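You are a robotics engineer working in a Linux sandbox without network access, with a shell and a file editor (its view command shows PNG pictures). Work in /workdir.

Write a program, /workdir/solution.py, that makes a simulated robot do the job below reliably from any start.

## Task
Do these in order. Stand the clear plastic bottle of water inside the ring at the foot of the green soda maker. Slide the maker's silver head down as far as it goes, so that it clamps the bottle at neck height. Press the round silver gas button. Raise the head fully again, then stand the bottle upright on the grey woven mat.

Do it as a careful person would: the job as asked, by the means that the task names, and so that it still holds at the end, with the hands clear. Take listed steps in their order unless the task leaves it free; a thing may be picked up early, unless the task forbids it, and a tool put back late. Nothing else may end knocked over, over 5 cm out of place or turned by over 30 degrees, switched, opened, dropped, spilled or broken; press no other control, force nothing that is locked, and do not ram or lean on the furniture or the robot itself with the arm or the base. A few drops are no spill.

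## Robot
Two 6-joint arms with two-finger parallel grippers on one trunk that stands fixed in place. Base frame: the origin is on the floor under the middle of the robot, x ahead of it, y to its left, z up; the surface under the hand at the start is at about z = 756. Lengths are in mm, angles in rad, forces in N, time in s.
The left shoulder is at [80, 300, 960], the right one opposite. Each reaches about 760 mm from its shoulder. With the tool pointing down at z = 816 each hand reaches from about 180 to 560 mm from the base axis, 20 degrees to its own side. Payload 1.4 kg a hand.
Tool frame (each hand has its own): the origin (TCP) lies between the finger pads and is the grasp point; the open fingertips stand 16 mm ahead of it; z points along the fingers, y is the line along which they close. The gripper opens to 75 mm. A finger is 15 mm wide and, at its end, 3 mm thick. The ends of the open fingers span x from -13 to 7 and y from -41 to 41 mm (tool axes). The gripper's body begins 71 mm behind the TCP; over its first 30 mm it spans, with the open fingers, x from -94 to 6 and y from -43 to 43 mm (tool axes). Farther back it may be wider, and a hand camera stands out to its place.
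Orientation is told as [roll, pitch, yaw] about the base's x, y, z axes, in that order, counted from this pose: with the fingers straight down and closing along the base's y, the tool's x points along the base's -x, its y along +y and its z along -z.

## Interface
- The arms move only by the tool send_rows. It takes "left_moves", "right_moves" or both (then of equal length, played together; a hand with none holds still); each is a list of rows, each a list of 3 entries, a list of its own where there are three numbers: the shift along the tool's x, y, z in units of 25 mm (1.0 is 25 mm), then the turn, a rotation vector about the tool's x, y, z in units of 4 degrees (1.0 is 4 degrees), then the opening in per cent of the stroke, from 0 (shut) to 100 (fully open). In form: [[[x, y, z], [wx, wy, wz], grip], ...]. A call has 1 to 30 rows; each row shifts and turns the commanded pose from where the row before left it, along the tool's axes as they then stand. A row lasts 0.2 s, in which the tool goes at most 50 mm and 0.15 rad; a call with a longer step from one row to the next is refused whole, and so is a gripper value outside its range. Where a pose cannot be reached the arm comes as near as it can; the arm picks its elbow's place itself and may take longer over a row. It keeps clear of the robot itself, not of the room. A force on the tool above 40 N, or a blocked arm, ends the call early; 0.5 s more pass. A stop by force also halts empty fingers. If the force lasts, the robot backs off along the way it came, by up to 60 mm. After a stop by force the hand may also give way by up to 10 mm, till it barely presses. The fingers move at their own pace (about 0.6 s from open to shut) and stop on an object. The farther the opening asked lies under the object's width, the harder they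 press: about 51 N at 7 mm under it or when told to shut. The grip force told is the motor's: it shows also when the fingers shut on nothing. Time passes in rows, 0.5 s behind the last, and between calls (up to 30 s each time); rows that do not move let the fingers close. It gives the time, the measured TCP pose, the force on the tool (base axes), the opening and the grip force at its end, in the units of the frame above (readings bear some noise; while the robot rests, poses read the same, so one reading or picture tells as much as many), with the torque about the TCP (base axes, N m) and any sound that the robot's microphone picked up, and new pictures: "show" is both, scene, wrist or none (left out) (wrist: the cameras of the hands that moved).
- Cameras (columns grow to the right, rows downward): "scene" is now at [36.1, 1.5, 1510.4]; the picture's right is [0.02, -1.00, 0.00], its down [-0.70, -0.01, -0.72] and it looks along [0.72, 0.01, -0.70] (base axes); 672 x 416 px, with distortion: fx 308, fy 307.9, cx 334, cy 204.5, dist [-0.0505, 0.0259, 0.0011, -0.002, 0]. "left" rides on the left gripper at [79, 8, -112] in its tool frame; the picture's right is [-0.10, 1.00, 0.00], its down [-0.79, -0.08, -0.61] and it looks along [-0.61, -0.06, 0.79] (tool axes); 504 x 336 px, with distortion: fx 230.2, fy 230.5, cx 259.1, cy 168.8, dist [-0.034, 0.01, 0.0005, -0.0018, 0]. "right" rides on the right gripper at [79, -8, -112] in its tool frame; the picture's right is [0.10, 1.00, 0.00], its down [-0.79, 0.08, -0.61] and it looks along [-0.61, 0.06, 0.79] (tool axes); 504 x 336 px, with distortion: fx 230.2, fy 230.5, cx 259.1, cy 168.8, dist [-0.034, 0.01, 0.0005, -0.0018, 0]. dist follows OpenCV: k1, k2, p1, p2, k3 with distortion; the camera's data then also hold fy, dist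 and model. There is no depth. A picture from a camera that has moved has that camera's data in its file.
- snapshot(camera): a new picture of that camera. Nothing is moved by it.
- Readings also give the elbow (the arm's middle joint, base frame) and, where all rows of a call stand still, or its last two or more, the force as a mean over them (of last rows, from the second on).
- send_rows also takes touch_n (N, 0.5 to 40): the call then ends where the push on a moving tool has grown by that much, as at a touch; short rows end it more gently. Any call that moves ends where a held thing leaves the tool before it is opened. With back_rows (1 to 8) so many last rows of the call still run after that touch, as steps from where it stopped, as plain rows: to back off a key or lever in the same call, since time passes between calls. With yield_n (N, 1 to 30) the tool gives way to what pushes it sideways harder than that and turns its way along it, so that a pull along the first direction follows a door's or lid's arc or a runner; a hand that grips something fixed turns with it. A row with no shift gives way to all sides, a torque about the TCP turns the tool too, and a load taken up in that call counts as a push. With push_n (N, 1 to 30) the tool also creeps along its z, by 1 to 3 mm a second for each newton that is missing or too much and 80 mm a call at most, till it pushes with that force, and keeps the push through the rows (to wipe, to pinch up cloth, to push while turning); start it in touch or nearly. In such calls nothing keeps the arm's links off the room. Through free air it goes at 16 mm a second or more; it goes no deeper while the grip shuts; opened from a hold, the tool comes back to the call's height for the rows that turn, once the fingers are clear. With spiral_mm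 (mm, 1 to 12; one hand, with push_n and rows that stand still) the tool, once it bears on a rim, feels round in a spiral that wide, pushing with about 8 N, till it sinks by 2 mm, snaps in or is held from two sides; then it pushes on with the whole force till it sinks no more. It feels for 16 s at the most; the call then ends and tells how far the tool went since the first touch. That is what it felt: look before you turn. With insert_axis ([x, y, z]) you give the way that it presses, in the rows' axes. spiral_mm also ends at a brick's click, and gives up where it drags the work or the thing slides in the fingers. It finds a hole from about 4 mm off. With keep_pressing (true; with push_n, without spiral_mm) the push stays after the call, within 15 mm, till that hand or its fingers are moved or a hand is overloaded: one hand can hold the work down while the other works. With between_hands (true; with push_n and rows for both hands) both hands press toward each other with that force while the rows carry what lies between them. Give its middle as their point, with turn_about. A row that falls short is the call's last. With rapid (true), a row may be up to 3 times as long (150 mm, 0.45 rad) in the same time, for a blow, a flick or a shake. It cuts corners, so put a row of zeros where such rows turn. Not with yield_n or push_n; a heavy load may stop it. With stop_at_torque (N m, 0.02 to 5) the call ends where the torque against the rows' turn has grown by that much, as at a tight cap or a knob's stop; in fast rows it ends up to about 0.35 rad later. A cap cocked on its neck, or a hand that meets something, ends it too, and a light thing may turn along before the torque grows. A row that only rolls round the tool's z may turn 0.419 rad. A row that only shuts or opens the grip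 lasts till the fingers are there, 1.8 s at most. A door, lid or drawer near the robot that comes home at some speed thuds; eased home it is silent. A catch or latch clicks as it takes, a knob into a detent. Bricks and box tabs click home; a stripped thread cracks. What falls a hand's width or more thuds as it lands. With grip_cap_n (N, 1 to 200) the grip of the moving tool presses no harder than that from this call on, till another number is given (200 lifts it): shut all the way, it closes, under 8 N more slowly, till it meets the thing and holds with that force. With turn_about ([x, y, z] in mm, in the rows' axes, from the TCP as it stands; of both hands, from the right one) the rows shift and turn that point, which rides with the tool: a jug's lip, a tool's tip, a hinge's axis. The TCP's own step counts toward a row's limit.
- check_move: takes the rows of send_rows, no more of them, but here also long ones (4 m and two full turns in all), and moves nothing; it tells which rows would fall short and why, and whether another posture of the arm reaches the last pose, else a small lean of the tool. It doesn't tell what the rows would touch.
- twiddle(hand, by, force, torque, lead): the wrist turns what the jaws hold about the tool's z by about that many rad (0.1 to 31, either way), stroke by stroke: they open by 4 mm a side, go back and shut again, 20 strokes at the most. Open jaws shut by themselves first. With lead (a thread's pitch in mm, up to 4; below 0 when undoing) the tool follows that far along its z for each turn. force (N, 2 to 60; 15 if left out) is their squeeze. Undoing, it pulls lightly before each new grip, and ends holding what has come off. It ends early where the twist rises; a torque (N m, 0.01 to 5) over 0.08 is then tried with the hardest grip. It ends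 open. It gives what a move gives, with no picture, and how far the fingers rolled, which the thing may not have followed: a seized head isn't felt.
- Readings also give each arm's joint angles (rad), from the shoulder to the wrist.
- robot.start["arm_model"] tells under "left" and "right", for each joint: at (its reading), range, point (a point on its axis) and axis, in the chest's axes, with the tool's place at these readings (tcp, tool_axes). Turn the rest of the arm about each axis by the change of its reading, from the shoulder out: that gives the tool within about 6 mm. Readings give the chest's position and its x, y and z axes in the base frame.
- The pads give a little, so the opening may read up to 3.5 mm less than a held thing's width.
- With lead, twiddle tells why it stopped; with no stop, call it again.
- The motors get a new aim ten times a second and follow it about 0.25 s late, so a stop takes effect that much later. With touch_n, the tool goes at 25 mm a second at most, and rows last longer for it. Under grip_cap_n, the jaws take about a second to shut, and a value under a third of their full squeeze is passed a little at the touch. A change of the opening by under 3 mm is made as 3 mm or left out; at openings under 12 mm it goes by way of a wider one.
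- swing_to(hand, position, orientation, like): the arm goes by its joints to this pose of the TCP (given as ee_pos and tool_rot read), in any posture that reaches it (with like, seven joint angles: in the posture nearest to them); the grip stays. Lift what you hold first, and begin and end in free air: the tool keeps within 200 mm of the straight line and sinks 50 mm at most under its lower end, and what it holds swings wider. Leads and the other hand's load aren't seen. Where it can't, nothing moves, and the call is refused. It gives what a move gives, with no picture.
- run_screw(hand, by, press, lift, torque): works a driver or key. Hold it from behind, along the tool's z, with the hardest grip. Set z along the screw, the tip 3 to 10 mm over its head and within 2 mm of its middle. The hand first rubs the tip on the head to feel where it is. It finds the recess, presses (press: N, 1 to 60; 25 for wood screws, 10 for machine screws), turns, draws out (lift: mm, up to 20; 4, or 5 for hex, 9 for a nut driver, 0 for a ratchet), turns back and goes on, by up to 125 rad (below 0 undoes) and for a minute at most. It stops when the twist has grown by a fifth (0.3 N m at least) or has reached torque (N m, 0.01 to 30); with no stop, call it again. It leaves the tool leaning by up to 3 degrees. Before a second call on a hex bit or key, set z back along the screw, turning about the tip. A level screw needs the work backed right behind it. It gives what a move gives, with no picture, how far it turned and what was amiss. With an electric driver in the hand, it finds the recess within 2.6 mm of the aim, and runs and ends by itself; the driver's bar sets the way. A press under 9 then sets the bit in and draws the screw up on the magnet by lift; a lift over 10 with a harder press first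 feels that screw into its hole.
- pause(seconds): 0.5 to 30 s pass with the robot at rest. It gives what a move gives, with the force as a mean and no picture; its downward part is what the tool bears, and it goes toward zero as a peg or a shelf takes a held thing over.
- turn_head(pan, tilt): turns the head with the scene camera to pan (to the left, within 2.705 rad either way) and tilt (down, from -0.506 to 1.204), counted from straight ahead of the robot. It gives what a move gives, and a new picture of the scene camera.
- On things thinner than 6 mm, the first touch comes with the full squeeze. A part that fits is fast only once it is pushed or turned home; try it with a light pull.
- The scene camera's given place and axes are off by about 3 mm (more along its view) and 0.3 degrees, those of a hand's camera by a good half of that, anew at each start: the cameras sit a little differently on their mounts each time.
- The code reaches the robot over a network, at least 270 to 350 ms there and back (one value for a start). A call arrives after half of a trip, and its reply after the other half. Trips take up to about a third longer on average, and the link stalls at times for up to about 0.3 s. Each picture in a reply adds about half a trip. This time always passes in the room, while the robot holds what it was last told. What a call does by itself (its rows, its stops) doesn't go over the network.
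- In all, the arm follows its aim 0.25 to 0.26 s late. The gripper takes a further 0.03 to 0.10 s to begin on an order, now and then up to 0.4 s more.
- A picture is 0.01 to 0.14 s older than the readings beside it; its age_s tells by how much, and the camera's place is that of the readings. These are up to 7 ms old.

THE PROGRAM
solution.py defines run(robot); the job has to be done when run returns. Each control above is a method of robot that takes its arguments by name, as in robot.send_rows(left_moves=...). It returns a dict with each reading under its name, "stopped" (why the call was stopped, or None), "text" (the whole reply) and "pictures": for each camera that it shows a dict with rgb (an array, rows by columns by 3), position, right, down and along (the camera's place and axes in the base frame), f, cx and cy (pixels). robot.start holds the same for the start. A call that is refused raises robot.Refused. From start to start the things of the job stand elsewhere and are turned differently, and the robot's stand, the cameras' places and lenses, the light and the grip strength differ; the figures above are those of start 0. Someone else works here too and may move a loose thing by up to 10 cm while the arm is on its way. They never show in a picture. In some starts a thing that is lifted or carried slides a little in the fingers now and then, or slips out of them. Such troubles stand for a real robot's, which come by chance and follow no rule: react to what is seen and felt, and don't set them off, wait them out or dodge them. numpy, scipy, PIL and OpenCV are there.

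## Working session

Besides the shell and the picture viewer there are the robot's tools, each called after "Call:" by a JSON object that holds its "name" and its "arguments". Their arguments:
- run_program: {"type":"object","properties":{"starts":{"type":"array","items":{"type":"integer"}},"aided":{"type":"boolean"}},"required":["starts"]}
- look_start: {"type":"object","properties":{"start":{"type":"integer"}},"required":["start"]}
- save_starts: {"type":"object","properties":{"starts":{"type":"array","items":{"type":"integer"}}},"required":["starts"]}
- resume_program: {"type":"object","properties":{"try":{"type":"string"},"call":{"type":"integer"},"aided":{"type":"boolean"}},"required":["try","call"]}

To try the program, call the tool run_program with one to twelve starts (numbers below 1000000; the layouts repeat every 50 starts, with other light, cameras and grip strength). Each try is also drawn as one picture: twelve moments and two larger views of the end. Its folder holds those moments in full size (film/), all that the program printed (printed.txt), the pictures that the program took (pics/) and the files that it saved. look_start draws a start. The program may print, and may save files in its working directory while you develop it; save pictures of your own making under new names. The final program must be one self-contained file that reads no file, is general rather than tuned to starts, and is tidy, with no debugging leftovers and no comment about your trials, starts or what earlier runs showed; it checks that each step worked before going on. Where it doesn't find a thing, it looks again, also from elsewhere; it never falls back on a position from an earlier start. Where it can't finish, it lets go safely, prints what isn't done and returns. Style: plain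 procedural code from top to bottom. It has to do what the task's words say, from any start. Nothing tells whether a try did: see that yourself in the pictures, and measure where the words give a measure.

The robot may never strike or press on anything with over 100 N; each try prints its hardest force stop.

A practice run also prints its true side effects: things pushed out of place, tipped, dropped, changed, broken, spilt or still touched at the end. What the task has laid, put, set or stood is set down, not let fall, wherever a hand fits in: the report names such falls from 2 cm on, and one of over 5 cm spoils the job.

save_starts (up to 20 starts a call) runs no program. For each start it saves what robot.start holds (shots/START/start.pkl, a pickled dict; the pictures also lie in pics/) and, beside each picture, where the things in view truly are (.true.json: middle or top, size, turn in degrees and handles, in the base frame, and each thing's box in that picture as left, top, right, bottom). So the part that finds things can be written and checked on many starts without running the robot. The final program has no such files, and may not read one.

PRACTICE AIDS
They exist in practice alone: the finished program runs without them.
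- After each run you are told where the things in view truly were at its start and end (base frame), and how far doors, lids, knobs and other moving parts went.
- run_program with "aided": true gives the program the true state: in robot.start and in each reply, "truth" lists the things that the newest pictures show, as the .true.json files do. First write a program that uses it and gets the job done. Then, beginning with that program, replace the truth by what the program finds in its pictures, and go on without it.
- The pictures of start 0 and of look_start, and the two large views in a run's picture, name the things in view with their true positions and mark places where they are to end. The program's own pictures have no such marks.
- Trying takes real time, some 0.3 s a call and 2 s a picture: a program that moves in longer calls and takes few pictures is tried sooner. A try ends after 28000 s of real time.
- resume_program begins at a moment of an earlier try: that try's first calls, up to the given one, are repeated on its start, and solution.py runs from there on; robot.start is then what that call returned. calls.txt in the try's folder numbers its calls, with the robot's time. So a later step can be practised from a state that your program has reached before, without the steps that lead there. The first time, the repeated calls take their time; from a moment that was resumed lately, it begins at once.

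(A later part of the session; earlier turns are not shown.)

```bash
cd /workdir && python dev/rl.py 36 90479 plan,sight,taken,hold,gate,ring,trouble,seated | cut -c1-280; for s in 391065 340509 41866 300103 360711 7302 71231 104467 330458; do echo $s; python dev/rl.py 36 $s hold,ring | sed 's/maker=.*|TRUE/|TRUE/' | cut -c1-200; done
```

```text
11 22s plan R [ 329. -577. 1304.] cost=1.20 rest=[]
14 28s sight R [ 510. -205. 1092.] sh [ 31.   5. -34.] tn [0.5 9.6 1.5] score=0.43 bscore=0 ok=True
16 31s sight R [ 478. -208. 1116.] sh [ 30.   4. -38.] tn [-0.2 10.5  1.8] score=0.42 bscore=0 ok=True
16 31s plan R [ 478. -208. 1116.] cost=8.41 rest=[]
21 39s sight R [ 413. -201.  973.] sh [ 41.   7. -31.] tn [0.8 8.5 1.8] score=0.29 bscore=0.34 ok=True
24 43s sight R [ 425. -168.  965.] sh [ 39.   3. -36.] tn [-0.5  8.6  1.7] score=0.23 bscore=0.33 ok=True
26 48s taken R [ 438. -143.  969.] |TRUE b-s [-131.  -24.] tilt 0 z 757.0
28 50s hold R [ 440. -145.  984.] slid=[-0.8  1.4  1.3] turned=[ 3.7 -1.2  0. ] score=0.29 |TRUE b-s [-129.  -24.] tilt 0 z 769.0
29 52s gate R [ 440. -145.  985.] gate=[ 444.3 -175.2  776.5] azimuth=65.24
32 58s hold R [ 446. -179. 1003.] slid=[-1.   2.   1.4] turned=[ 3.1 -0.9  0. ] score=0.29 |TRUE b-s [-123.  -52.] tilt 2 z 792.0
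35 62s ring R [ 445. -178. 1007.] maker=[ 570.7 -116.3]/0.7/0 score=0.48 seen=[ 450.7 -166.3  792.7] axis=ax[-0.2 -2. ] held=([ 448.  -175.7  792.7] ax[-0.5  0.1]) bscore=0.58 |TRUE b-s [-123.  -51.] tilt 2 z 796.0
37 65s ring R [ 441. -188. 1005.] maker=[ 571.2 -115.5]/0.3/0 score=0.50 seen=[ 447.6 -174.3  790.8] axis=ax[-0.2 -2.3] held=([ 445.3 -175.8  790.8] ax[-0.2 -0.1]) bscore=0.58 |TRUE b-s [-127.  -60.] tilt 2 z 796.0
42 76s ring R [ 560. -149. 1003.] maker=[ 570.9 -116.5]/0.7/0 score=0.48 seen=[ 569.1 -128.6  791. ] axis=ax[-1.2 -4.1] held=([ 573.6 -117.6  791. ] ax[-2.  -4.9]) bscore=0.61 |TRUE b-s [ -3. -20.] tilt 4 z 787.0
48 90s trouble text=the arm is blocked
68 131s plan R [ 370. -576. 1267.] cost=13.44 rest=[]
71 136s sight R [ 478. -207. 1122.] sh [ 38.   6. -38.] tn [0.4 9.4 1.6] score=0.45 bscore=0 ok=True
71 136s plan R [ 478. -207. 1122.] cost=14.40 rest=[]
76 146s sight R [ 466. -283.  974.] sh [ 43.   5. -31.] tn [2.9 8.2 2.3] score=0.33 bscore=0.30 ok=True
79 149s sight R [ 490. -247.  966.] sh [ 41.   6. -34.] tn [1.9 8.5 2. ] score=0.32 bscore=0.37 ok=True
83 157s taken R [ 507. -229.  968.] |TRUE b-s [ -64. -109.] tilt 0 z 757.0
86 161s hold R [ 507. -229.  982.] slid=[-1.5 -0.1 -0.5] turned=[ 1.1 -1.4  0. ] score=0.33 |TRUE b-s [ -65. -110.] tilt 0 z 767.0
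87 163s gate R [ 507. -229.  982.] gate=[ 502.6 -238.8  776.5] azimuth=60.76
90 169s hold R [ 505. -244. 1001.] slid=[-1.2  0.7 -0.1] turned=[ 4.  -1.3  0. ] score=0.33 |TRUE b-s [ -68. -119.] tilt 1 z 792.0
93 173s ring R [ 503. -242. 1005.] maker=[ 570.9 -116.6]/0.8/0 score=0.54 seen=[ 507.2 -235.7  791.4] axis=ax[-0.4 -1. ] held=([ 505.7 -240.5  791.4] ax[-0.4  0.2]) bscore=0.64 |TRUE b-s [ -68. -119.] tilt 1 z 797.0
99 188s trouble text=the arm is blocked
119 225s seated foot=[ 555.8 -136.8  776.5] axis=ax[5.3 5.5] score=0.49 maker=[ 570.8 -116.6]/0.8/0 |TRUE b-s [-8. -9.] tilt 7 z 776.0
119 225s plan L [ 329.  577. 1301.] cost=8.02 rest=[]
122 234s sight L [ 480.   -5. 1115.] sh [ 5. 18. -9.] tn [ 4.  -0.3 -1.3] score=0.49 bscore=0 ok=True
124 237s sight L [ 477.  -27. 1115.] sh [  7.  15. -11.] tn [ 3.9 -0.9 -1.1] score=0.49 bscore=0 ok=True
124 237s plan L [ 477.  -27. 1115.] cost=8.82 rest=[]
129 247s sight L [560. -33. 992.] sh [16.  4. -4.] tn [1.6 0.2 0.1] score=0.48 bscore=0 ok=True
131 249s sight L [549. -23. 976.] sh [16.  3. -4.] tn [1.6 0.2 0.2] score=0.47 bscore=0 ok=True
134 253s sight L [ 543. -112.  981.] sh [ 6.  1. -9.] tn [ 1.6 -0.3  2.4] score=0.22 bscore=0.23 ok=True
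136 256s sight L [ 551. -112.  963.] sh [  5.  -0. -31.] tn [ 1.6 -2.4  3.1] score=0.25 bscore=0.45 ok=True
138 258s sight L [ 552. -109.  977.] sh [  4.   1. -32.] tn [ 0.6 -3.3  2.1] score=0.26 bscore=0.49 ok=True
143 267s taken L [ 557. -134.  982.] |TRUE b-s [-8. -9.] tilt 7 z 776.0
148 275s hold L [ 553. -120.  988.] slid=[ -3.7   1.3 -12.3] turned=[-2.2  0.5  0. ] score=0.43 |TRUE b-s [-16.  -8.] tilt 8 z 780.0
158 293s ring L [ 571. -101. 1005.] maker=[ 567.2 -123.1]/3.5/0 score=0.44 seen=[ 576.8 -115.7  785.1] axis=ax[1.5 3.1] held=([ 567.1 -115.2  785.1] ax[1.  2.2]) bscore=0.55 |TRUE b-s [ 3. 10.] tilt 6 z 799.0
163 302s ring L [ 557. -106. 1003.] maker=[ 566.9 -124.2]/4.0/0 score=0.47 seen=[ 563.1 -118.4  782.4] axis=ax[1.4 3. ] held=([ 561.7 -119.7  782.4] ax[1.5 1.8]) bscore=0.51 |TRUE b-s [-11.   7.] tilt 6 z 796.0
173 319s ring L [ 555. -108. 1004.] maker=[ 566.5 -127. ]/5.0/0 score=0.46 seen=[ 560.4 -118.7  783.8] axis=ax[2.1 2.9] held=([ 559.9 -120.1  783.8] ax[1.6 1.7]) bscore=0.51 |TRUE b-s [-13.   6.] tilt 6 z 797.0
178 327s ring L [ 553. -113. 1004.] maker=[ 565.  -133.5]/7.5/0 score=0.45 seen=[ 556.2 -123.4  783.7] axis=ax[1.7 2.9] held=([ 558.4 -124.   783.7] ax[1.5 1.8]) bscore=0.51 |TRUE b-s [-15.   1.] tilt 6 z 798.0
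181 333s ring L [ 556. -121.  981.] maker=[ 564.3 -135.7]/8.2/0 score=0.47 seen=[ 553.8 -127.6  776.5] axis=ax[1.6 2.4] held=([ 560.  -131.1  763.6] ax[1.5 1.9]) bscore=0.59 |TRUE b-s [-10.  -6.] tilt 6 z 778.0
190 352s trouble text=the arm is blocked
210 394s plan L [ 334.  579. 1271.] cost=28.96 rest=[]
213 402s sight L [ 490.  -40. 1128.] sh [ 31.  15. -23.] tn [-4.5 -4.3 11.4] score=0.35 bscore=0 ok=True
215 405s sight L [ 466.  -60. 1124.] sh [ 31.   9. -25.] tn [-3.7 -6.2 12.4] score=0.31 bscore=0 ok=True
215 405s plan L [ 466.  -60. 1124.] cost=15.77 rest=[]
220 414s sight L [507.  70. 967.] sh [ 27.   2. -26.] tn [-3.5 -3.3 13. ] score=0.16 bscore=0.16 ok=False
222 417s sight L [494.  80. 982.] sh [ 15.  12. -11.] tn [ 0.4 -1.   0.1] score=0.42 bscore=0.44 ok=True
224 421s sight L [513.  75. 967.] sh [ 16.  11. -12.] tn [ 0.9 -0.9  0.5] score=0.40 bscore=0.39 ok=True
227 425s sight L [533.  29. 968.] sh [ 17.   8. -12.] tn [ 1.  -1.2  0.7] score=0.41 bscore=0.48 ok=True
230 431s taken L [542.  12. 968.] |TRUE b-s [-21. 148.] tilt 1 z 758.0
233 436s hold L [541.  12. 986.] slid=[-2.2 -0.1 -0.1] turned=[-0.8  0.   0. ] score=0.50 |TRUE b-s [-25. 147.] tilt 1 z 772.0
234 438s gate L [541.  11. 985.] gate=[ 424.2 -138.5  776.5] azimuth=-0.34
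237 447s hold L [ 422. -140. 1003.] slid=[-0.  -1.   2.2] turned=[-0.6 -0.9  0. ] score=0.40 |TRUE b-s [-145.    5.] tilt 5 z 786.0
240 451s ring L [ 422. -139. 1005.] maker=[ 564.1 -139. ]/9.5/0 score=0.45 seen=[ 419.4 -128.5  790. ] axis=ax[-1.4 -2.1] held=([ 424.7 -139.3  790. ] ax[-0.   0.2]) bscore=0.26 |TRUE b-s [-145.    5.] tilt 4 z 789.0
243 456s ring L [ 427. -149. 1006.] maker=[ 564.3 -138.9]/9.5/0 score=0.47 seen=[ 419.8 -136.7  790.7] axis=ax[-0.4 -3.1] held=([ 423.8 -137.2  790.7] ax[ 0.2 -0.2]) bscore=0.26 |TRUE b-s [-141.   -5.] tilt 5 z 790.0
248 466s ring L [ 562. -150. 1004.] maker=[ 564.2 -141.5]/10.4/0 score=0.36 seen=[ 573.8 -139.5  788.8] axis=ax[-3.5 -3.8] held=([ 563.2 -136.5  788.8] ax[-2.  -0.5]) bscore=0.21 |TRUE b-s [-4. -7.] tilt 5 z 784.0
248 466s trouble text=the bottle or the ring is not where it should be
267 505s plan L [ 347.  585. 1290.] cost=18.17 rest=[]
270 512s sight L [ 451.  -54. 1126.] sh [ 11.  21. -12.] tn [ 3.6 -1.3 -3.7] score=0.50 bscore=0 ok=True
270 512s plan L [ 451.  -54. 1126.] cost=17.59 rest=[]
275 523s sight L [ 355. -135.  969.] sh [ 10.   5. -10.] tn [ 5.4 -1.   1. ] score=0.38 bscore=0.50 ok=True
277 526s sight L [ 356. -116.  963.] sh [  9.   9. -13.] tn [ 5.8 -0.9  0.5] score=0.36 bscore=0.43 ok=True
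280 530s sight L [ 408. -135.  972.] sh [ 12.   6. -10.] tn [ 5.1 -0.7  1. ] score=0.34 bscore=0.52 ok=True
283 536s taken L [ 425. -138.  969.] |TRUE b-s [-136.    4.] tilt 0 z 757.0
287 543s hold L [ 425. -138.  987.] slid=[-3.5 -0.5 -0.2] turned=[ 0.5 -0.5  0. ] score=0.49 |TRUE b-s [-137.    4.] tilt 1 z 771.0
288 545s gate L [ 425. -138.  987.] gate=[ 424.6 -142.8  776.5] azimuth=0.51
291 551s hold L [ 423. -144.  999.] slid=[ 0.9 -1.2  3.7] turned=[-0.3  0.3  0. ] score=0.40 |TRUE b-s [-141.    1.] tilt 2 z 784.0
294 555s ring L [ 423. -143. 1004.] maker=[ 564.6 -141.7]/10.6/0 score=0.46 seen=[ 422.9 -143.8  788.3] axis=ax[-0.2  0.7] held=([ 425.4 -143.   788.3] ax[-0.1 -0. ]) bscore=0.26 |TRUE b-s [-140.   -1.] tilt 1 z 790.0
299 566s ring L [ 555. -142. 1006.] maker=[ 564.5 -142. ]/10.6/0 score=0.36 seen=[ 575.3 -142.7  790. ] axis=ax[-2.9 -0.2] held=([ 563.3 -141.6  790. ] ax[-2.3 -0.3]) bscore=0.27 |TRUE b-s [-5.  0.] tilt 2 z 790.0
304 574s ring L [ 544. -141. 1011.] maker=[ 564.7 -141.9]/10.7/0 score=0.37 seen=[ 565.7 -142.9  795.1] axis=ax[-3.2  0.2] held=([ 565.5 -143.3  795.1] ax[-2.6  0.3]) bscore=0.25 |TRUE b-s [-16.   0.] tilt 2 z 793.0
307 580s ring L [ 543. -139.  994.] maker=[ 564.6 -141.9]/10.7/0 score=0.38 seen=[ 561.1 -140.5  776.5] axis=ax[-3.   0.3] held=([ 564.3 -139.6  780.8] ax[-2.4 -0.1]) bscore=0.26 |TRUE b-s [-17.   2.] tilt 2 z 781.0
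313 588s seated foot=[ 560.3 -141.4  776.5] axis=ax[0.4 0.2] score=0.44 maker=[ 564.4 -141.8]/10.7/0 |TRUE b-s [-5.  1.] tilt 1 z 777.0
314 588s sight L [ 432. -143.  996.] sh [10.  3. -5.] tn [5.1 2.  1.8] score=0.37 bscore=0 ok=True
391065
26 49s hold R [ 430. -179.  983.] slid=[-1.2 -0.7 -2.2] turned=[ 0.9 -1.6  0. ] score=0.34 |TRUE b-s [-136. -105.] tilt 1 z 770.0
30 57s hold R [ 509. -204. 1003.] slid=[-1.4 -1.4 -1.8] turned=[-0.3 -0.4  0. ] score=0.36 |TRUE b-s [ -58. -129.] tilt 1 z 789.0
32 60s ring R [ 508. -203. 1003.] |TRUE b-s [ -59. -128.] tilt 1 z 789.0
35 67s ring R [ 561.  -91. 1006.] |TRUE b-s [ -2. -11.] tilt 5 z 789.0
37 69s ring R [ 564.  -90. 1007.] |TRUE b-s [  1. -10.] tilt 5 z 790.0
40 75s ring R [563. -89. 992.] |TRUE b-s [ 0. -9.] tilt 4 z 776.0
45 84s ring R [ 561.  -90. 1008.] |TRUE b-s [ -3. -10.] tilt 4 z 791.0
48 90s ring R [560. -88. 991.] |TRUE b-s [ -4. -10.] tilt 4 z 776.0
340509
27 51s hold R [ 458. -310.  984.] slid=[ 0.2 -0.1 -0.3] turned=[0.5 0.1 0. ] score=0.35 |TRUE b-s [-113. -238.] tilt 1 z 769.0
31 60s hold R [ 502. -193. 1003.] slid=[ 0.6 -1.8 -0.4] turned=[0.5 0.4 0. ] score=0.32 |TRUE b-s [ -69. -121.] tilt 1 z 789.0
33 62s ring R [ 503. -193. 1003.] |TRUE b-s [ -69. -121.] tilt 1 z 789.0
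35 67s ring R [ 563.  -87. 1009.] |TRUE b-s [ -5. -10.] tilt 4 z 791.0
37 70s ring R [ 565.  -85. 1006.] |TRUE b-s [-3. -9.] tilt 4 z 788.0
40 74s ring R [ 567.  -85. 1008.] |TRUE b-s [ 0. -8.] tilt 4 z 789.0
43 80s ring R [567. -86. 991.] |TRUE b-s [ 0. -7.] tilt 4 z 775.0
41866
26 49s hold R [ 423. -213.  982.] slid=[1.1 0.4 0.2] turned=[ 0.1 -0.1  0. ] score=0.33 |TRUE b-s [-141. -140.] tilt 1 z 769.0
30 57s hold R [ 497. -195. 1001.] slid=[ 0.7 -0.1 -0.5] turned=[0.2 0.2 0. ] score=0.33 |TRUE b-s [ -68. -118.] tilt 1 z 787.0
33 61s ring R [ 497. -195. 1003.] |TRUE b-s [ -67. -118.] tilt 1 z 789.0
36 68s ring R [ 558.  -92. 1006.] |TRUE b-s [-4. -7.] tilt 5 z 789.0
38 71s ring R [ 561.  -93. 1005.] |TRUE b-s [-2. -7.] tilt 5 z 789.0
41 75s ring R [ 561.  -95. 1006.] |TRUE b-s [-2. -9.] tilt 5 z 790.0
43 78s ring R [ 562.  -96. 1006.] |TRUE b-s [ -1. -10.] tilt 5 z 790.0
46 83s ring R [560. -97. 989.] |TRUE b-s [ -2. -10.] tilt 5 z 775.0
300103
28 52s hold R [ 507. -236.  985.] slid=[-0.3 -0.8  0.2] turned=[ 0.4 -0.3  0. ] score=0.37 |TRUE b-s [ -60. -217.] tilt 1 z 773.0
32 61s hold R [ 522. -149. 1000.] slid=[ 0.3 -0.7  1. ] turned=[-0.4 -0.6  0. ] score=0.35 |TRUE b-s [ -48. -132.] tilt 1 z 789.0
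35 65s ring R [ 522. -149. 1002.] |TRUE b-s [ -48. -132.] tilt 1 z 791.0
37 70s ring R [ 563.  -30. 1007.] |TRUE b-s [-3. -7.] tilt 3 z 792.0
39 73s ring R [ 566.  -28. 1007.] |TRUE b-s [ 0. -7.] tilt 2 z 792.0
41 76s ring R [ 566.  -28. 1005.] |TRUE b-s [ 0. -6.] tilt 2 z 790.0
43 78s ring R [ 566.  -27. 1005.] |TRUE b-s [ 0. -6.] tilt 2 z 790.0
46 84s ring R [566. -27. 989.] |TRUE b-s [ 0. -5.] tilt 2 z 776.0
360711
30 54s hold R [ 539. -301.  984.] slid=[ 1.5 -2.6 -0.8] turned=[ 0.3 -0.9  0. ] score=0.30 |TRUE b-s [ -35. -181.] tilt 1 z 770.0
34 62s hold R [ 485. -228. 1001.] slid=[ 1.2 -3.5 -1.8] turned=[0.2 0.6 0. ] score=0.31 |TRUE b-s [ -91. -111.] tilt 2 z 787.0
36 65s ring R [ 485. -229. 1001.] |TRUE b-s [ -91. -111.] tilt 2 z 787.0
39 71s ring R [ 564. -132. 1005.] |TRUE b-s [-5. -9.] tilt 3 z 788.0
41 74s ring R [ 566. -128. 1005.] |TRUE b-s [-3. -5.] tilt 3 z 788.0
43 76s ring R [ 567. -127. 1005.] |TRUE b-s [-2. -5.] tilt 3 z 788.0
45 79s ring R [ 568. -127. 1006.] |TRUE b-s [-1. -4.] tilt 3 z 789.0
48 84s ring R [ 567. -128.  991.] |TRUE b-s [-1. -4.] tilt 3 z 776.0
51 90s ring R [ 564. -128. 1005.] |TRUE b-s [-5. -4.] tilt 2 z 787.0
53 92s ring R [ 566. -130. 1007.] |TRUE b-s [-3. -6.] tilt 3 z 789.0
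56 97s ring R [ 564. -132.  991.] |TRUE b-s [-4. -6.] tilt 3 z 776.0
7302
51 89s hold R [ 377. -144.  984.] slid=[-3.7 -0.1 -2.7] turned=[ 1.9 -1.   0. ] score=0.22 |TRUE b-s [-142.  -72.] tilt 1 z 771.0
55 97s hold R [ 447. -193. 1003.] slid=[-3.5 -1.5 -3.1] turned=[-1.3 -0.5  0. ] score=0.21 |TRUE b-s [ -73. -122.] tilt 1 z 790.0
57 99s ring R [ 447. -193. 1003.] |TRUE b-s [ -72. -122.] tilt 1 z 790.0
60 106s ring R [ 510.  -87. 1006.] |TRUE b-s [-8. -7.] tilt 6 z 789.0
62 109s ring R [ 514.  -90. 1005.] |TRUE b-s [-6. -8.] tilt 5 z 787.0
65 113s ring R [ 517.  -92. 1008.] |TRUE b-s [ -2. -10.] tilt 6 z 790.0
68 118s ring R [515. -92. 991.] |TRUE b-s [ -3. -10.] tilt 5 z 775.0
71231
26 50s hold R [ 423. -249.  982.] slid=[-2.4  0.2  0.1] turned=[ 0.1 -1.5  0. ] score=0.36 |TRUE b-s [ -88. -127.] tilt 0 z 771.0
30 57s hold R [ 421. -228. 1005.] slid=[-3.1 -1.6 -0.6] turned=[ 0.5 -0.9  0. ] score=0.32 |TRUE b-s [ -89. -106.] tilt 1 z 795.0
32 60s ring R [ 421. -228. 1004.] |TRUE b-s [ -89. -105.] tilt 1 z 794.0
35 67s ring R [ 498. -135. 1005.] |TRUE b-s [-7. -9.] tilt 4 z 789.0
37 70s ring R [ 500. -132. 1004.] |TRUE b-s [-5. -7.] tilt 4 z 789.0
40 75s ring R [ 500. -132.  989.] |TRUE b-s [-4. -6.] tilt 4 z 775.0
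104467
26 52s hold L [451.  70. 983.] slid=[-3.5  1.2 -0.4] turned=[ 1.1 -0.4  0. ] score=0.29 |TRUE b-s [  37. -245.] tilt 0 z 769.0
31 66s hold L [ 343.  195. 1006.] slid=[-0.3  0.2  3.4] turned=[1.4 0.8 0. ] score=0.28 |TRUE b-s [ -74. -122.] tilt 1 z 789.0
34 70s ring L [ 344.  195. 1004.] |TRUE b-s [ -74. -123.] tilt 2 z 787.0
37 77s ring L [ 401.  328. 1007.] |TRUE b-s [-7.  4.] tilt 7 z 789.0
39 80s ring L [ 399.  333. 1009.] |TRUE b-s [-9.  8.] tilt 7 z 791.0
42 85s ring L [397. 333. 991.] |TRUE b-s [-12.   7.] tilt 6 z 775.0
330458
26 50s hold R [ 387. -245.  983.] slid=[-0.8  0.2  1.1] turned=[ 0.4 -1.3  0. ] score=0.33 |TRUE b-s [-128. -222.] tilt 0 z 772.0
30 59s hold R [ 458. -148. 1000.] slid=[-1.1 -0.8 -0.3] turned=[-0.1 -0.2  0. ] score=0.30 |TRUE b-s [ -58. -122.] tilt 1 z 788.0
33 63s ring R [ 459. -149. 1006.] |TRUE b-s [ -56. -121.] tilt 1 z 792.0
37 72s ring R [ 510.  -44. 1004.] |TRUE b-s [ -4. -11.] tilt 5 z 788.0
39 74s ring R [ 512.  -40. 1006.] |TRUE b-s [-2. -7.] tilt 5 z 790.0
41 77s ring R [ 513.  -42. 1006.] |TRUE b-s [-2. -7.] tilt 5 z 790.0
43 80s ring R [ 514.  -44. 1006.] |TRUE b-s [-1. -9.] tilt 5 z 790.0
46 85s ring R [511. -43. 989.] |TRUE b-s [-3. -9.] tilt 5 z 776.0
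```

```bash
cd /workdir; ls; wc -l src/*.py; md5sum solution.py /tmp/final_1.py; ls runs | tail -40
```

```text
build.py
dev
pics
runs
shots
solution.py
src
src_v1
src_v2
src_v3
src_v4
src_v5
src_v6
src_v7
src_v8
src_v9
start0
v
   63 src/a_head.py
  274 src/b_see.py
  275 src/c_arm.py
  649 src/d_job.py
   43 src/z_dbg.py
 1304 total
631a4ac456511ec89902513db88358cf  solution.py
a07e21b087cd860003ce47b8c87eebc1  /tmp/final_1.py
033_start192
033_start195
033_start229
033_start567
034_start104467
034_start18455
034_start215148
034_start26107
034_start33913
034_start41866
034_start52020
034_start60724
034_start71231
034_start7302
034_start80335
034_start90479
035_start300103
035_start310254
035_start320306
035_start330458
035_start340509
035_start350660
035_start360711
035_start370862
035_start380914
035_start391065
035_start401118
035_start411269
036_start104467
036_start300103
036_start330458
036_start340509
036_start360711
036_start370862
036_start391065
036_start401118
036_start41866
036_start71231
036_start7302
036_start90479
```

```bash
cd /workdir; cat src/a_head.py src/c_arm.py
```

```text
"""Fizz a bottle of water in the soda maker, then stand it on the mat.

The head camera finds the maker, the bottle and the mat by fitting outlines to picture edges.
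The same fit in a hand's camera tells where that hand truly is, as its readings are off.
Lengths are in mm, angles in rad, forces in N.
"""
import contextlib
import functools
import itertools
import warnings

import cv2
import numpy as np
from scipy.ndimage import gaussian_filter
from scipy.spatial.transform import Rotation

UP = np.array([0.0, 0.0, 1.0])
DEG = np.pi / 180
RNG = np.random.default_rng(0)
TABLE = 756.5

# The maker in its own frame: origin in the middle of the ring, x toward the column.
# Each part is a rounded block: middle x, half length, half width, corner radius, bottom, top.
FOOT = (53, 115, 65, 42, -20, 0)
COLUMN = (118, 44.5, 50, 28.5, 0, 370)
HEAD = (12.5, 60, 44.5, 30, 286, 329.5)
BUTTON = (118, 19.5, 19.5, 19.4, 370, 377)
HEAD_TRAVEL = 58
SEAT = TABLE - FOOT[4]

# The bottle's wall from the bottom up: height, radius.
BOTTLE = ((5, 39), (150, 39.5), (199, 22), (225, 21.7))
NECK = 211
BOTTLE_WEIGHT = 6.2

# Handling it: the neck sits near the fingertips and leans back, so that the hand passes under the head.
GRIP_AHEAD = 3
LEAN = 4.5 * DEG
HOVER = 14
FOOT_BERTH = 104
BUTTON_BERTH = 38
TIP_BELOW_TCP = 10

# The arm's six driven joints: their range, kept short of singular poses, their stiffness in N mm per rad,
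# and how far friction leaves them behind. Under a load the hand sags by FLEX mm per N more than the motors read.
# No push is harder than HARDEST. The robot takes a hand for blocked that ends a call well over TETHER from its command.
LOWEST = np.array([-2.58, -1.53, 0.45, -1.53, -1.4, -2.06])
HIGHEST = np.array([2.58, 2.05, 3.05, 1.53, 1.4, 2.06])
STIFFNESS = np.array([80e3, 80e3, 80e3, 11e3, 11e3, 11e3])
FRICTION = np.array([3, 9, 9, 6, 4, 2]) / 1000
FLEX = 0.4
HARDEST = 36
TETHER = 80

# The arm's links, its parking posture, and the room that the hand keeps from the trunk and above the maker's head.
SHOULDER_OUT, UPPER_ARM, FOREARM, ELBOW_BEND, WRIST = 20, 264, 252.3, 0.24, 73.9
WRIST_TO_TCP = np.array([43.6, 0, 166.6])
FINGERS_DOWN = np.diag([-1.0, 1.0, -1.0])
FOLDED = [-0.35, 1.6, 0.3, 0, 0]
HAND_CAMERA = np.array([79, 0, -125])
TRUNK_CORNER = np.array([200, 460, 935])
SAFE_HEIGHT = 1115



# ---------------------------------------------------------------- the arm's geometry

def aim(azimuth, dip=0.0, roll=0.0):
    """The tool's axes with the fingers along an azimuth, dipped below the level and rolled."""
    return turn_by(UP * azimuth) @ turn_by([0, dip - np.pi / 2, 0]) @ FINGERS_DOWN @ turn_by(UP * roll)


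def azimuth_of(rotation):
    return np.arctan2(rotation[1, 2], rotation[0, 2])


def turn_between(first, second):
    return Rotation.from_matrix(first.T @ second).as_rotvec()


def pose_at(arm, joints):
    """The tool's position and axes, as the motors read them, at these joint angles."""
    out = heading(joints[0])
    side = np.cross(UP, out)
    upper, fore, link = (out * np.sin(a) + UP * np.cos(a) for a in np.cumsum(joints[1:4]) - [0, ELBOW_BEND, 0])
    z = link * np.cos(joints[4]) + side * np.sin(joints[4])
    x = turn_by(z * joints[5]) @ np.cross(side, link)
    rotation = np.c_[x, np.cross(z, x), z]
    wrist = arm["shoulder"] + SHOULDER_OUT * out + UPPER_ARM * upper + FOREARM * fore + WRIST * link
    return wrist + rotation @ WRIST_TO_TCP, rotation


def joints_for(arm, position, rotation):
    """The joint angles at which the motors read this pose, or come nearest to it, with the elbow up."""
    x, _, z = rotation.T
    wrist = position - rotation @ WRIST_TO_TCP - arm["shoulder"]
    bearing = np.arctan2(wrist[1], wrist[0])
    out = heading(bearing)
    side = np.cross(UP, out)
    link = z - side * (z @ side)
    link /= np.linalg.norm(link)
    ahead, above = (wrist - WRIST * link) @ out - SHOULDER_OUT, (wrist - WRIST * link)[2]
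    cosine = (ahead ** 2 + above ** 2 - UPPER_ARM ** 2 - FOREARM ** 2) / (2 * UPPER_ARM * FOREARM)
    bend = np.clip(np.arccos(np.clip(cosine, -1, 1)), LOWEST[2] - ELBOW_BEND, HIGHEST[2] - ELBOW_BEND)
    lean = np.arctan2(ahead, above) - np.arctan2(FOREARM * np.sin(bend), UPPER_ARM + FOREARM * np.cos(bend))
    pitch = (np.arctan2(link @ out, link[2]) - lean - bend - ELBOW_BEND + np.pi) % (2 * np.pi) - np.pi
    unrolled = np.cross(side, link)
    roll = np.arctan2(np.cross(unrolled, x) @ z, unrolled @ x)
    return np.array([bearing, lean, bend + ELBOW_BEND, pitch, np.arcsin(np.clip(z @ side, -1, 1)), roll])


def per_newton(arm, joints):
    """What the soft joints must be told on top, for the tool to push upward with one newton."""
    heights = np.array([pose_at(arm, joints + step)[0][2] for step in 1e-4 * np.eye(6)])
    return (heights - pose_at(arm, joints)[0][2]) / 1e-4 / STIFFNESS


def read_pose(arm):
    position, angles = (arm["reply"][arm["hand"] + name] for name in ("_ee_pos", "_tool_rot"))
    return np.array(position), Rotation.from_euler("xyz", angles).as_matrix() @ FINGERS_DOWN


def corrected(arm, pose):
    """Where the tool truly is when the motors read this pose."""
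    return pose[0] + arm["shift"] - UP * FLEX * arm["load"], arm["turn"] @ pose[1]


def true_pose(arm):
    return corrected(arm, read_pose(arm))


def wanted_pose(arm):
    return corrected(arm, pose_at(arm, arm["want"]))


def joints_to_reach(arm, position, rotation, load=0.0):
    return joints_for(arm, position - arm["shift"] + UP * FLEX * load, arm["turn"].T @ rotation)


def cramping(position, rotation):
    """How far the hand's camera comes into the room that the robot keeps free round its trunk."""
    return (TRUNK_CORNER - abs(position + rotation @ HAND_CAMERA)).min()


def strain(arm, position, rotation, load=0.0, shove=0.0):
    """Zero for an easy pose. It grows toward the ends of the joints' range, near the trunk, and where a lasting load
    or a brief shove makes the arm trail its command so far that the robot would take it for blocked."""
    joints = joints_to_reach(arm, position, rotation)
    told = joints + (load + shove) * per_newton(arm, joints) if load or shove else joints
    reached = pose_at(arm, joints)[0]
    room = np.minimum([joints, told] - LOWEST, HIGHEST - [joints, told]).min()
    missed = np.linalg.norm(reached + arm["shift"] - position)
    trail, true_trail = np.linalg.norm(pose_at(arm, told)[0] - [reached, position], axis=1) if load else (0, 0)
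    outstretched = np.linalg.norm((position - arm["shoulder"])[:2]) - 660 if load else 0
    blocked = max(0, trail - 52) / 5 + max(0, trail - 64) + max(0, true_trail - arm["tether"]) / 2
    blocked += 100 * max(0, abs(told - joints)[1] - 0.16)
    stiff = 30 * max(0, 0.15 - room) + 200 * max(0, 0.03 - room)
    return stiff + blocked + (missed + max(0, cramping(position, rotation), outstretched)) / 3


# ---------------------------------------------------------------- moving

def new_arm(robot, hand, side):
    """An arm's state. shift and turn correct its readings, and hold tells how the bottle sits in its fingers."""
    arm = dict(robot=robot, hand=hand, side=side, reply=robot.start, grip=100, tether=TETHER,
               shoulder=np.array(robot.start["chest position"]) + [60, -300 * side, 0],
               shift=np.zeros(3), turn=np.eye(3), sighted=False, parked=False, clicked=False, hold=None)
    start_from(arm, joints_for(arm, *read_pose(arm)))
    return arm


def start_from(arm, joints):
    """want is where the joints are to be, and sent is what they were told: that, plus load, trim and drag."""
    arm.update(want=joints, sent=joints, load=0.0, trim=np.zeros(6), drag=np.zeros(6))


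def swing(arm, joints):
    """Go to these joint angles outright, so that the robot's command and the one kept here agree."""
    position, rotation = pose_at(arm, joints)
    with warnings.catch_warnings():
        warnings.simplefilter("ignore")
        angles = Rotation.from_matrix(rotation @ FINGERS_DOWN).as_euler("xyz")
    arm["reply"] = arm["robot"].swing_to(hand=arm["hand"], position=position.tolist(), orientation=angles.tolist())
    start_from(arm, joints)


def rows_between(arm, first, last):
    for count in range(1, 200):
        poses = [pose_at(arm, joints) for joints in np.linspace(first, last, count + 1)]
        steps = [((b[0] - a[0]) @ a[1], turn_between(a[1], b[1])) for a, b in zip(poses, poses[1:])]
        if all(np.linalg.norm(shift) < 48 and np.linalg.norm(turn) < 0.145 for shift, turn in steps):
            break
    return [[(shift / 25).tolist(), (turn / (4 * DEG)).tolist(), arm["grip"]] for shift, turn in steps]


def play(*parts):
    """Command one arm or both, each given with a list of joint angles, a row each.
    Raises RuntimeError if the robot stops."""
    rows = {}
    for arm, path in parts:
        path = np.clip([arm["sent"], *path], LOWEST, HIGHEST)
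        rows[arm["hand"]] = [row for first, last in zip(path, path[1:]) for row in rows_between(arm, first, last)]
        arm.update(sent=path[-1], parked=False)
    count = max(map(len, rows.values()))
    for arm, _ in parts:
        rows[arm["hand"]] += [[[0, 0, 0], [0, 0, 0], arm["grip"]]] * (count - len(rows[arm["hand"]]))
    for k in range(0, count, 30):
        reply = parts[0][0]["robot"].send_rows(**{hand + "_moves": rows[hand][k:k + 30] for hand in rows}, show="none")
        for arm, _ in parts:
            arm.update(reply=reply, clicked=arm["clicked"] or "heard: click" in reply["text"])
            note("play", arm)  #DBG
            if reply["stopped"]:
                start_from(arm, joints_for(arm, *read_pose(arm)))
        if reply["stopped"]:
            raise RuntimeError(reply["stopped"])


def follow(arm, poses, load=None, trim=None):
    """Lead the tool through true poses while the load it is to bear and the joints' trim change evenly.
    Each joint is led by its friction, and eased at the end, where friction helps to bear the load.
    Where the arm can't fold far enough or nears the trunk, the fingers dip."""
    loads = np.linspace(arm["load"], arm["load"] if load is None else load, len(poses) + 1)[1:]
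    trims = np.linspace(arm["trim"], arm["trim"] if trim is None else trim, len(poses) + 1)[1:]
    want, drag, path = arm["want"], arm["drag"], []
    for (position, rotation), load, trim in zip(poses, loads, trims):
        across, last, last_drag = np.cross(UP, rotation[:, 2]), want, drag
        for dip in np.arange(0, 30) * DEG:
            dipped = turn_by(across * dip) @ rotation
            want = joints_to_reach(arm, position, dipped, load)
            drag = np.clip(last_drag + 3 * (want - last), -FRICTION, FRICTION)
            told = want + load * per_newton(arm, want) + trim + drag
            if (np.abs([want, told]) < HIGHEST - 0.01)[:, 2:].all() and cramping(position, dipped) < 0:
                break
        else:
            raise RuntimeError("the arm can't fold that far")
        path.append(told)
    if load > 0:
        path += [told, told, told - drag * (drag * per_newton(arm, want) > 0)]
    arm.update(want=want, load=load, trim=trim, drag=drag)
    play((arm, path))


def move(arm, position, rotation=None, load=None, step=30):
    """Go straight to a true pose. The trim fits one place only, so it fades on a long way."""
    start, start_rotation = wanted_pose(arm)
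    turn = np.zeros(3) if rotation is None else turn_between(start_rotation, rotation)
    way = np.linalg.norm(position - start)
    change = 0 if load is None else abs(load - arm["load"])
    count = int(max(way / step, np.linalg.norm(turn) / 0.12, change / 1.2)) + 2
    shares = np.linspace(0, 1, count + 1)[1:]
    poses = [(start + (position - start) * share, start_rotation @ turn_by(turn * share)) for share in shares]
    follow(arm, poses, load, arm["trim"] * (way < 45 and change == 0))


def settle(arm, within=1.5):
    """Trim out what friction and load keep the joints short of their aim."""
    for _ in range(3):
        (position, rotation), (goal, goal_rotation) = read_pose(arm), pose_at(arm, arm["want"])
        askew = np.linalg.norm(turn_between(rotation, goal_rotation))
        if np.linalg.norm(position - goal) < within and askew < within * 0.7 * DEG:
            return
        short = arm["want"] - joints_for(arm, position, rotation)
        arm["drag"] = np.clip(arm["drag"] + 1.5 * short, -FRICTION, FRICTION)
        follow(arm, [wanted_pose(arm)] * 2, trim=np.clip(arm["trim"] + 0.7 * short, -0.04, 0.04))


def set_grip(arm, grip):
    if grip != arm["grip"]:
        arm["grip"] = grip
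        play((arm, [arm["sent"]] * 3))


def push(arm, direction, stroke, force, helpers=()):
    """Push straight up (1) or down (-1) from about touching, a little harder each time, while a helper bears down.
    Tells whether it came to an end within the stroke: a click, or a stop that the hardest push doesn't move.
    The robot cuts a hard push short, so a stroke may take several."""
    position, rotation = wanted_pose(arm)
    start, height, arm["load"] = position[2], position[2], 0.0
    rests = [(helper, helper["want"] + helper["trim"], per_newton(helper, helper["want"])) for helper in helpers]
    for _ in range(16):
        arm["want"] = joints_to_reach(arm, np.r_[position[:2], height], rotation)
        ramp = np.linspace(2.5, force, int(force / 5) + 2)
        loads = np.r_[ramp[1:], [force] * 4, ramp[-2::-1]]
        with contextlib.suppress(RuntimeError):
            play((arm, arm["want"] + arm["trim"] + np.outer(direction * loads, per_newton(arm, arm["want"]))),
                 *[(helper, rest - np.outer(1 + 0.55 * loads, upward)) for helper, rest, upward in rests])
        height, before = true_pose(arm)[0][2], height
        gone, gained = direction * (height - start), direction * (height - before)
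        note("push", arm, force=force, gone=gone, clicked=arm["clicked"], stop=arm["reply"]["stopped"], hp=[true_pose(h)[0] for h in helpers])  #DBG
        if arm["clicked"] or (force == HARDEST and gained < 1):
            return True
        if gone > stroke + 15:
            break
        force = min(force + 3 * (gained < 15), HARDEST)
    return False


def park(arm):
    """Fold the arm high up and turn it to its own side, out of the picture."""
    if arm["parked"]:
        return
    if read_pose(arm)[0][2] < 1050:
        play((arm, [arm["sent"] - [0, 0.7, 0, 0, 0, 0]]))
    play((arm, [np.r_[arm["sent"][0], FOLDED]]))
    swing(arm, np.r_[-0.8 * arm["side"], FOLDED])
    arm["parked"] = True


def overhead(position, rotation):
    """The pose at the safe height over a pose. The fingers dip little there, or it would be out of reach."""
    excess = max(0, -np.arcsin(rotation[2, 2]) - 12 * DEG)
    raised = turn_by(excess * heading(azimuth_of(rotation) - np.pi / 2)) @ rotation
    return np.r_[position[:2], max(position[2], SAFE_HEIGHT)], raised


def travel(arms, arm, position, rotation):
    """Bring a hand over a pose at the safe height, with the other of these arms parked."""
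    for other in arms:
        if other is not arm:
            park(other)
    above, rotation = overhead(position, rotation)
    if arm["parked"]:
        arm["want"] = joints_to_reach(arm, above, rotation)
        play((arm, [np.r_[arm["want"][0], FOLDED], arm["want"]]))
    else:
        here, here_rotation = wanted_pose(arm)
        move(arm, *overhead(np.r_[here[:2], max(here[2], above[2])], here_rotation))
        move(arm, above, rotation)


def back_off(arm, distance):
    position, rotation = wanted_pose(arm)
    move(arm, position - distance * heading(azimuth_of(rotation)), load=0.0, step=15)


def withdraw(arm):
    move(arm, *overhead(*wanted_pose(arm)))
    park(arm)
```

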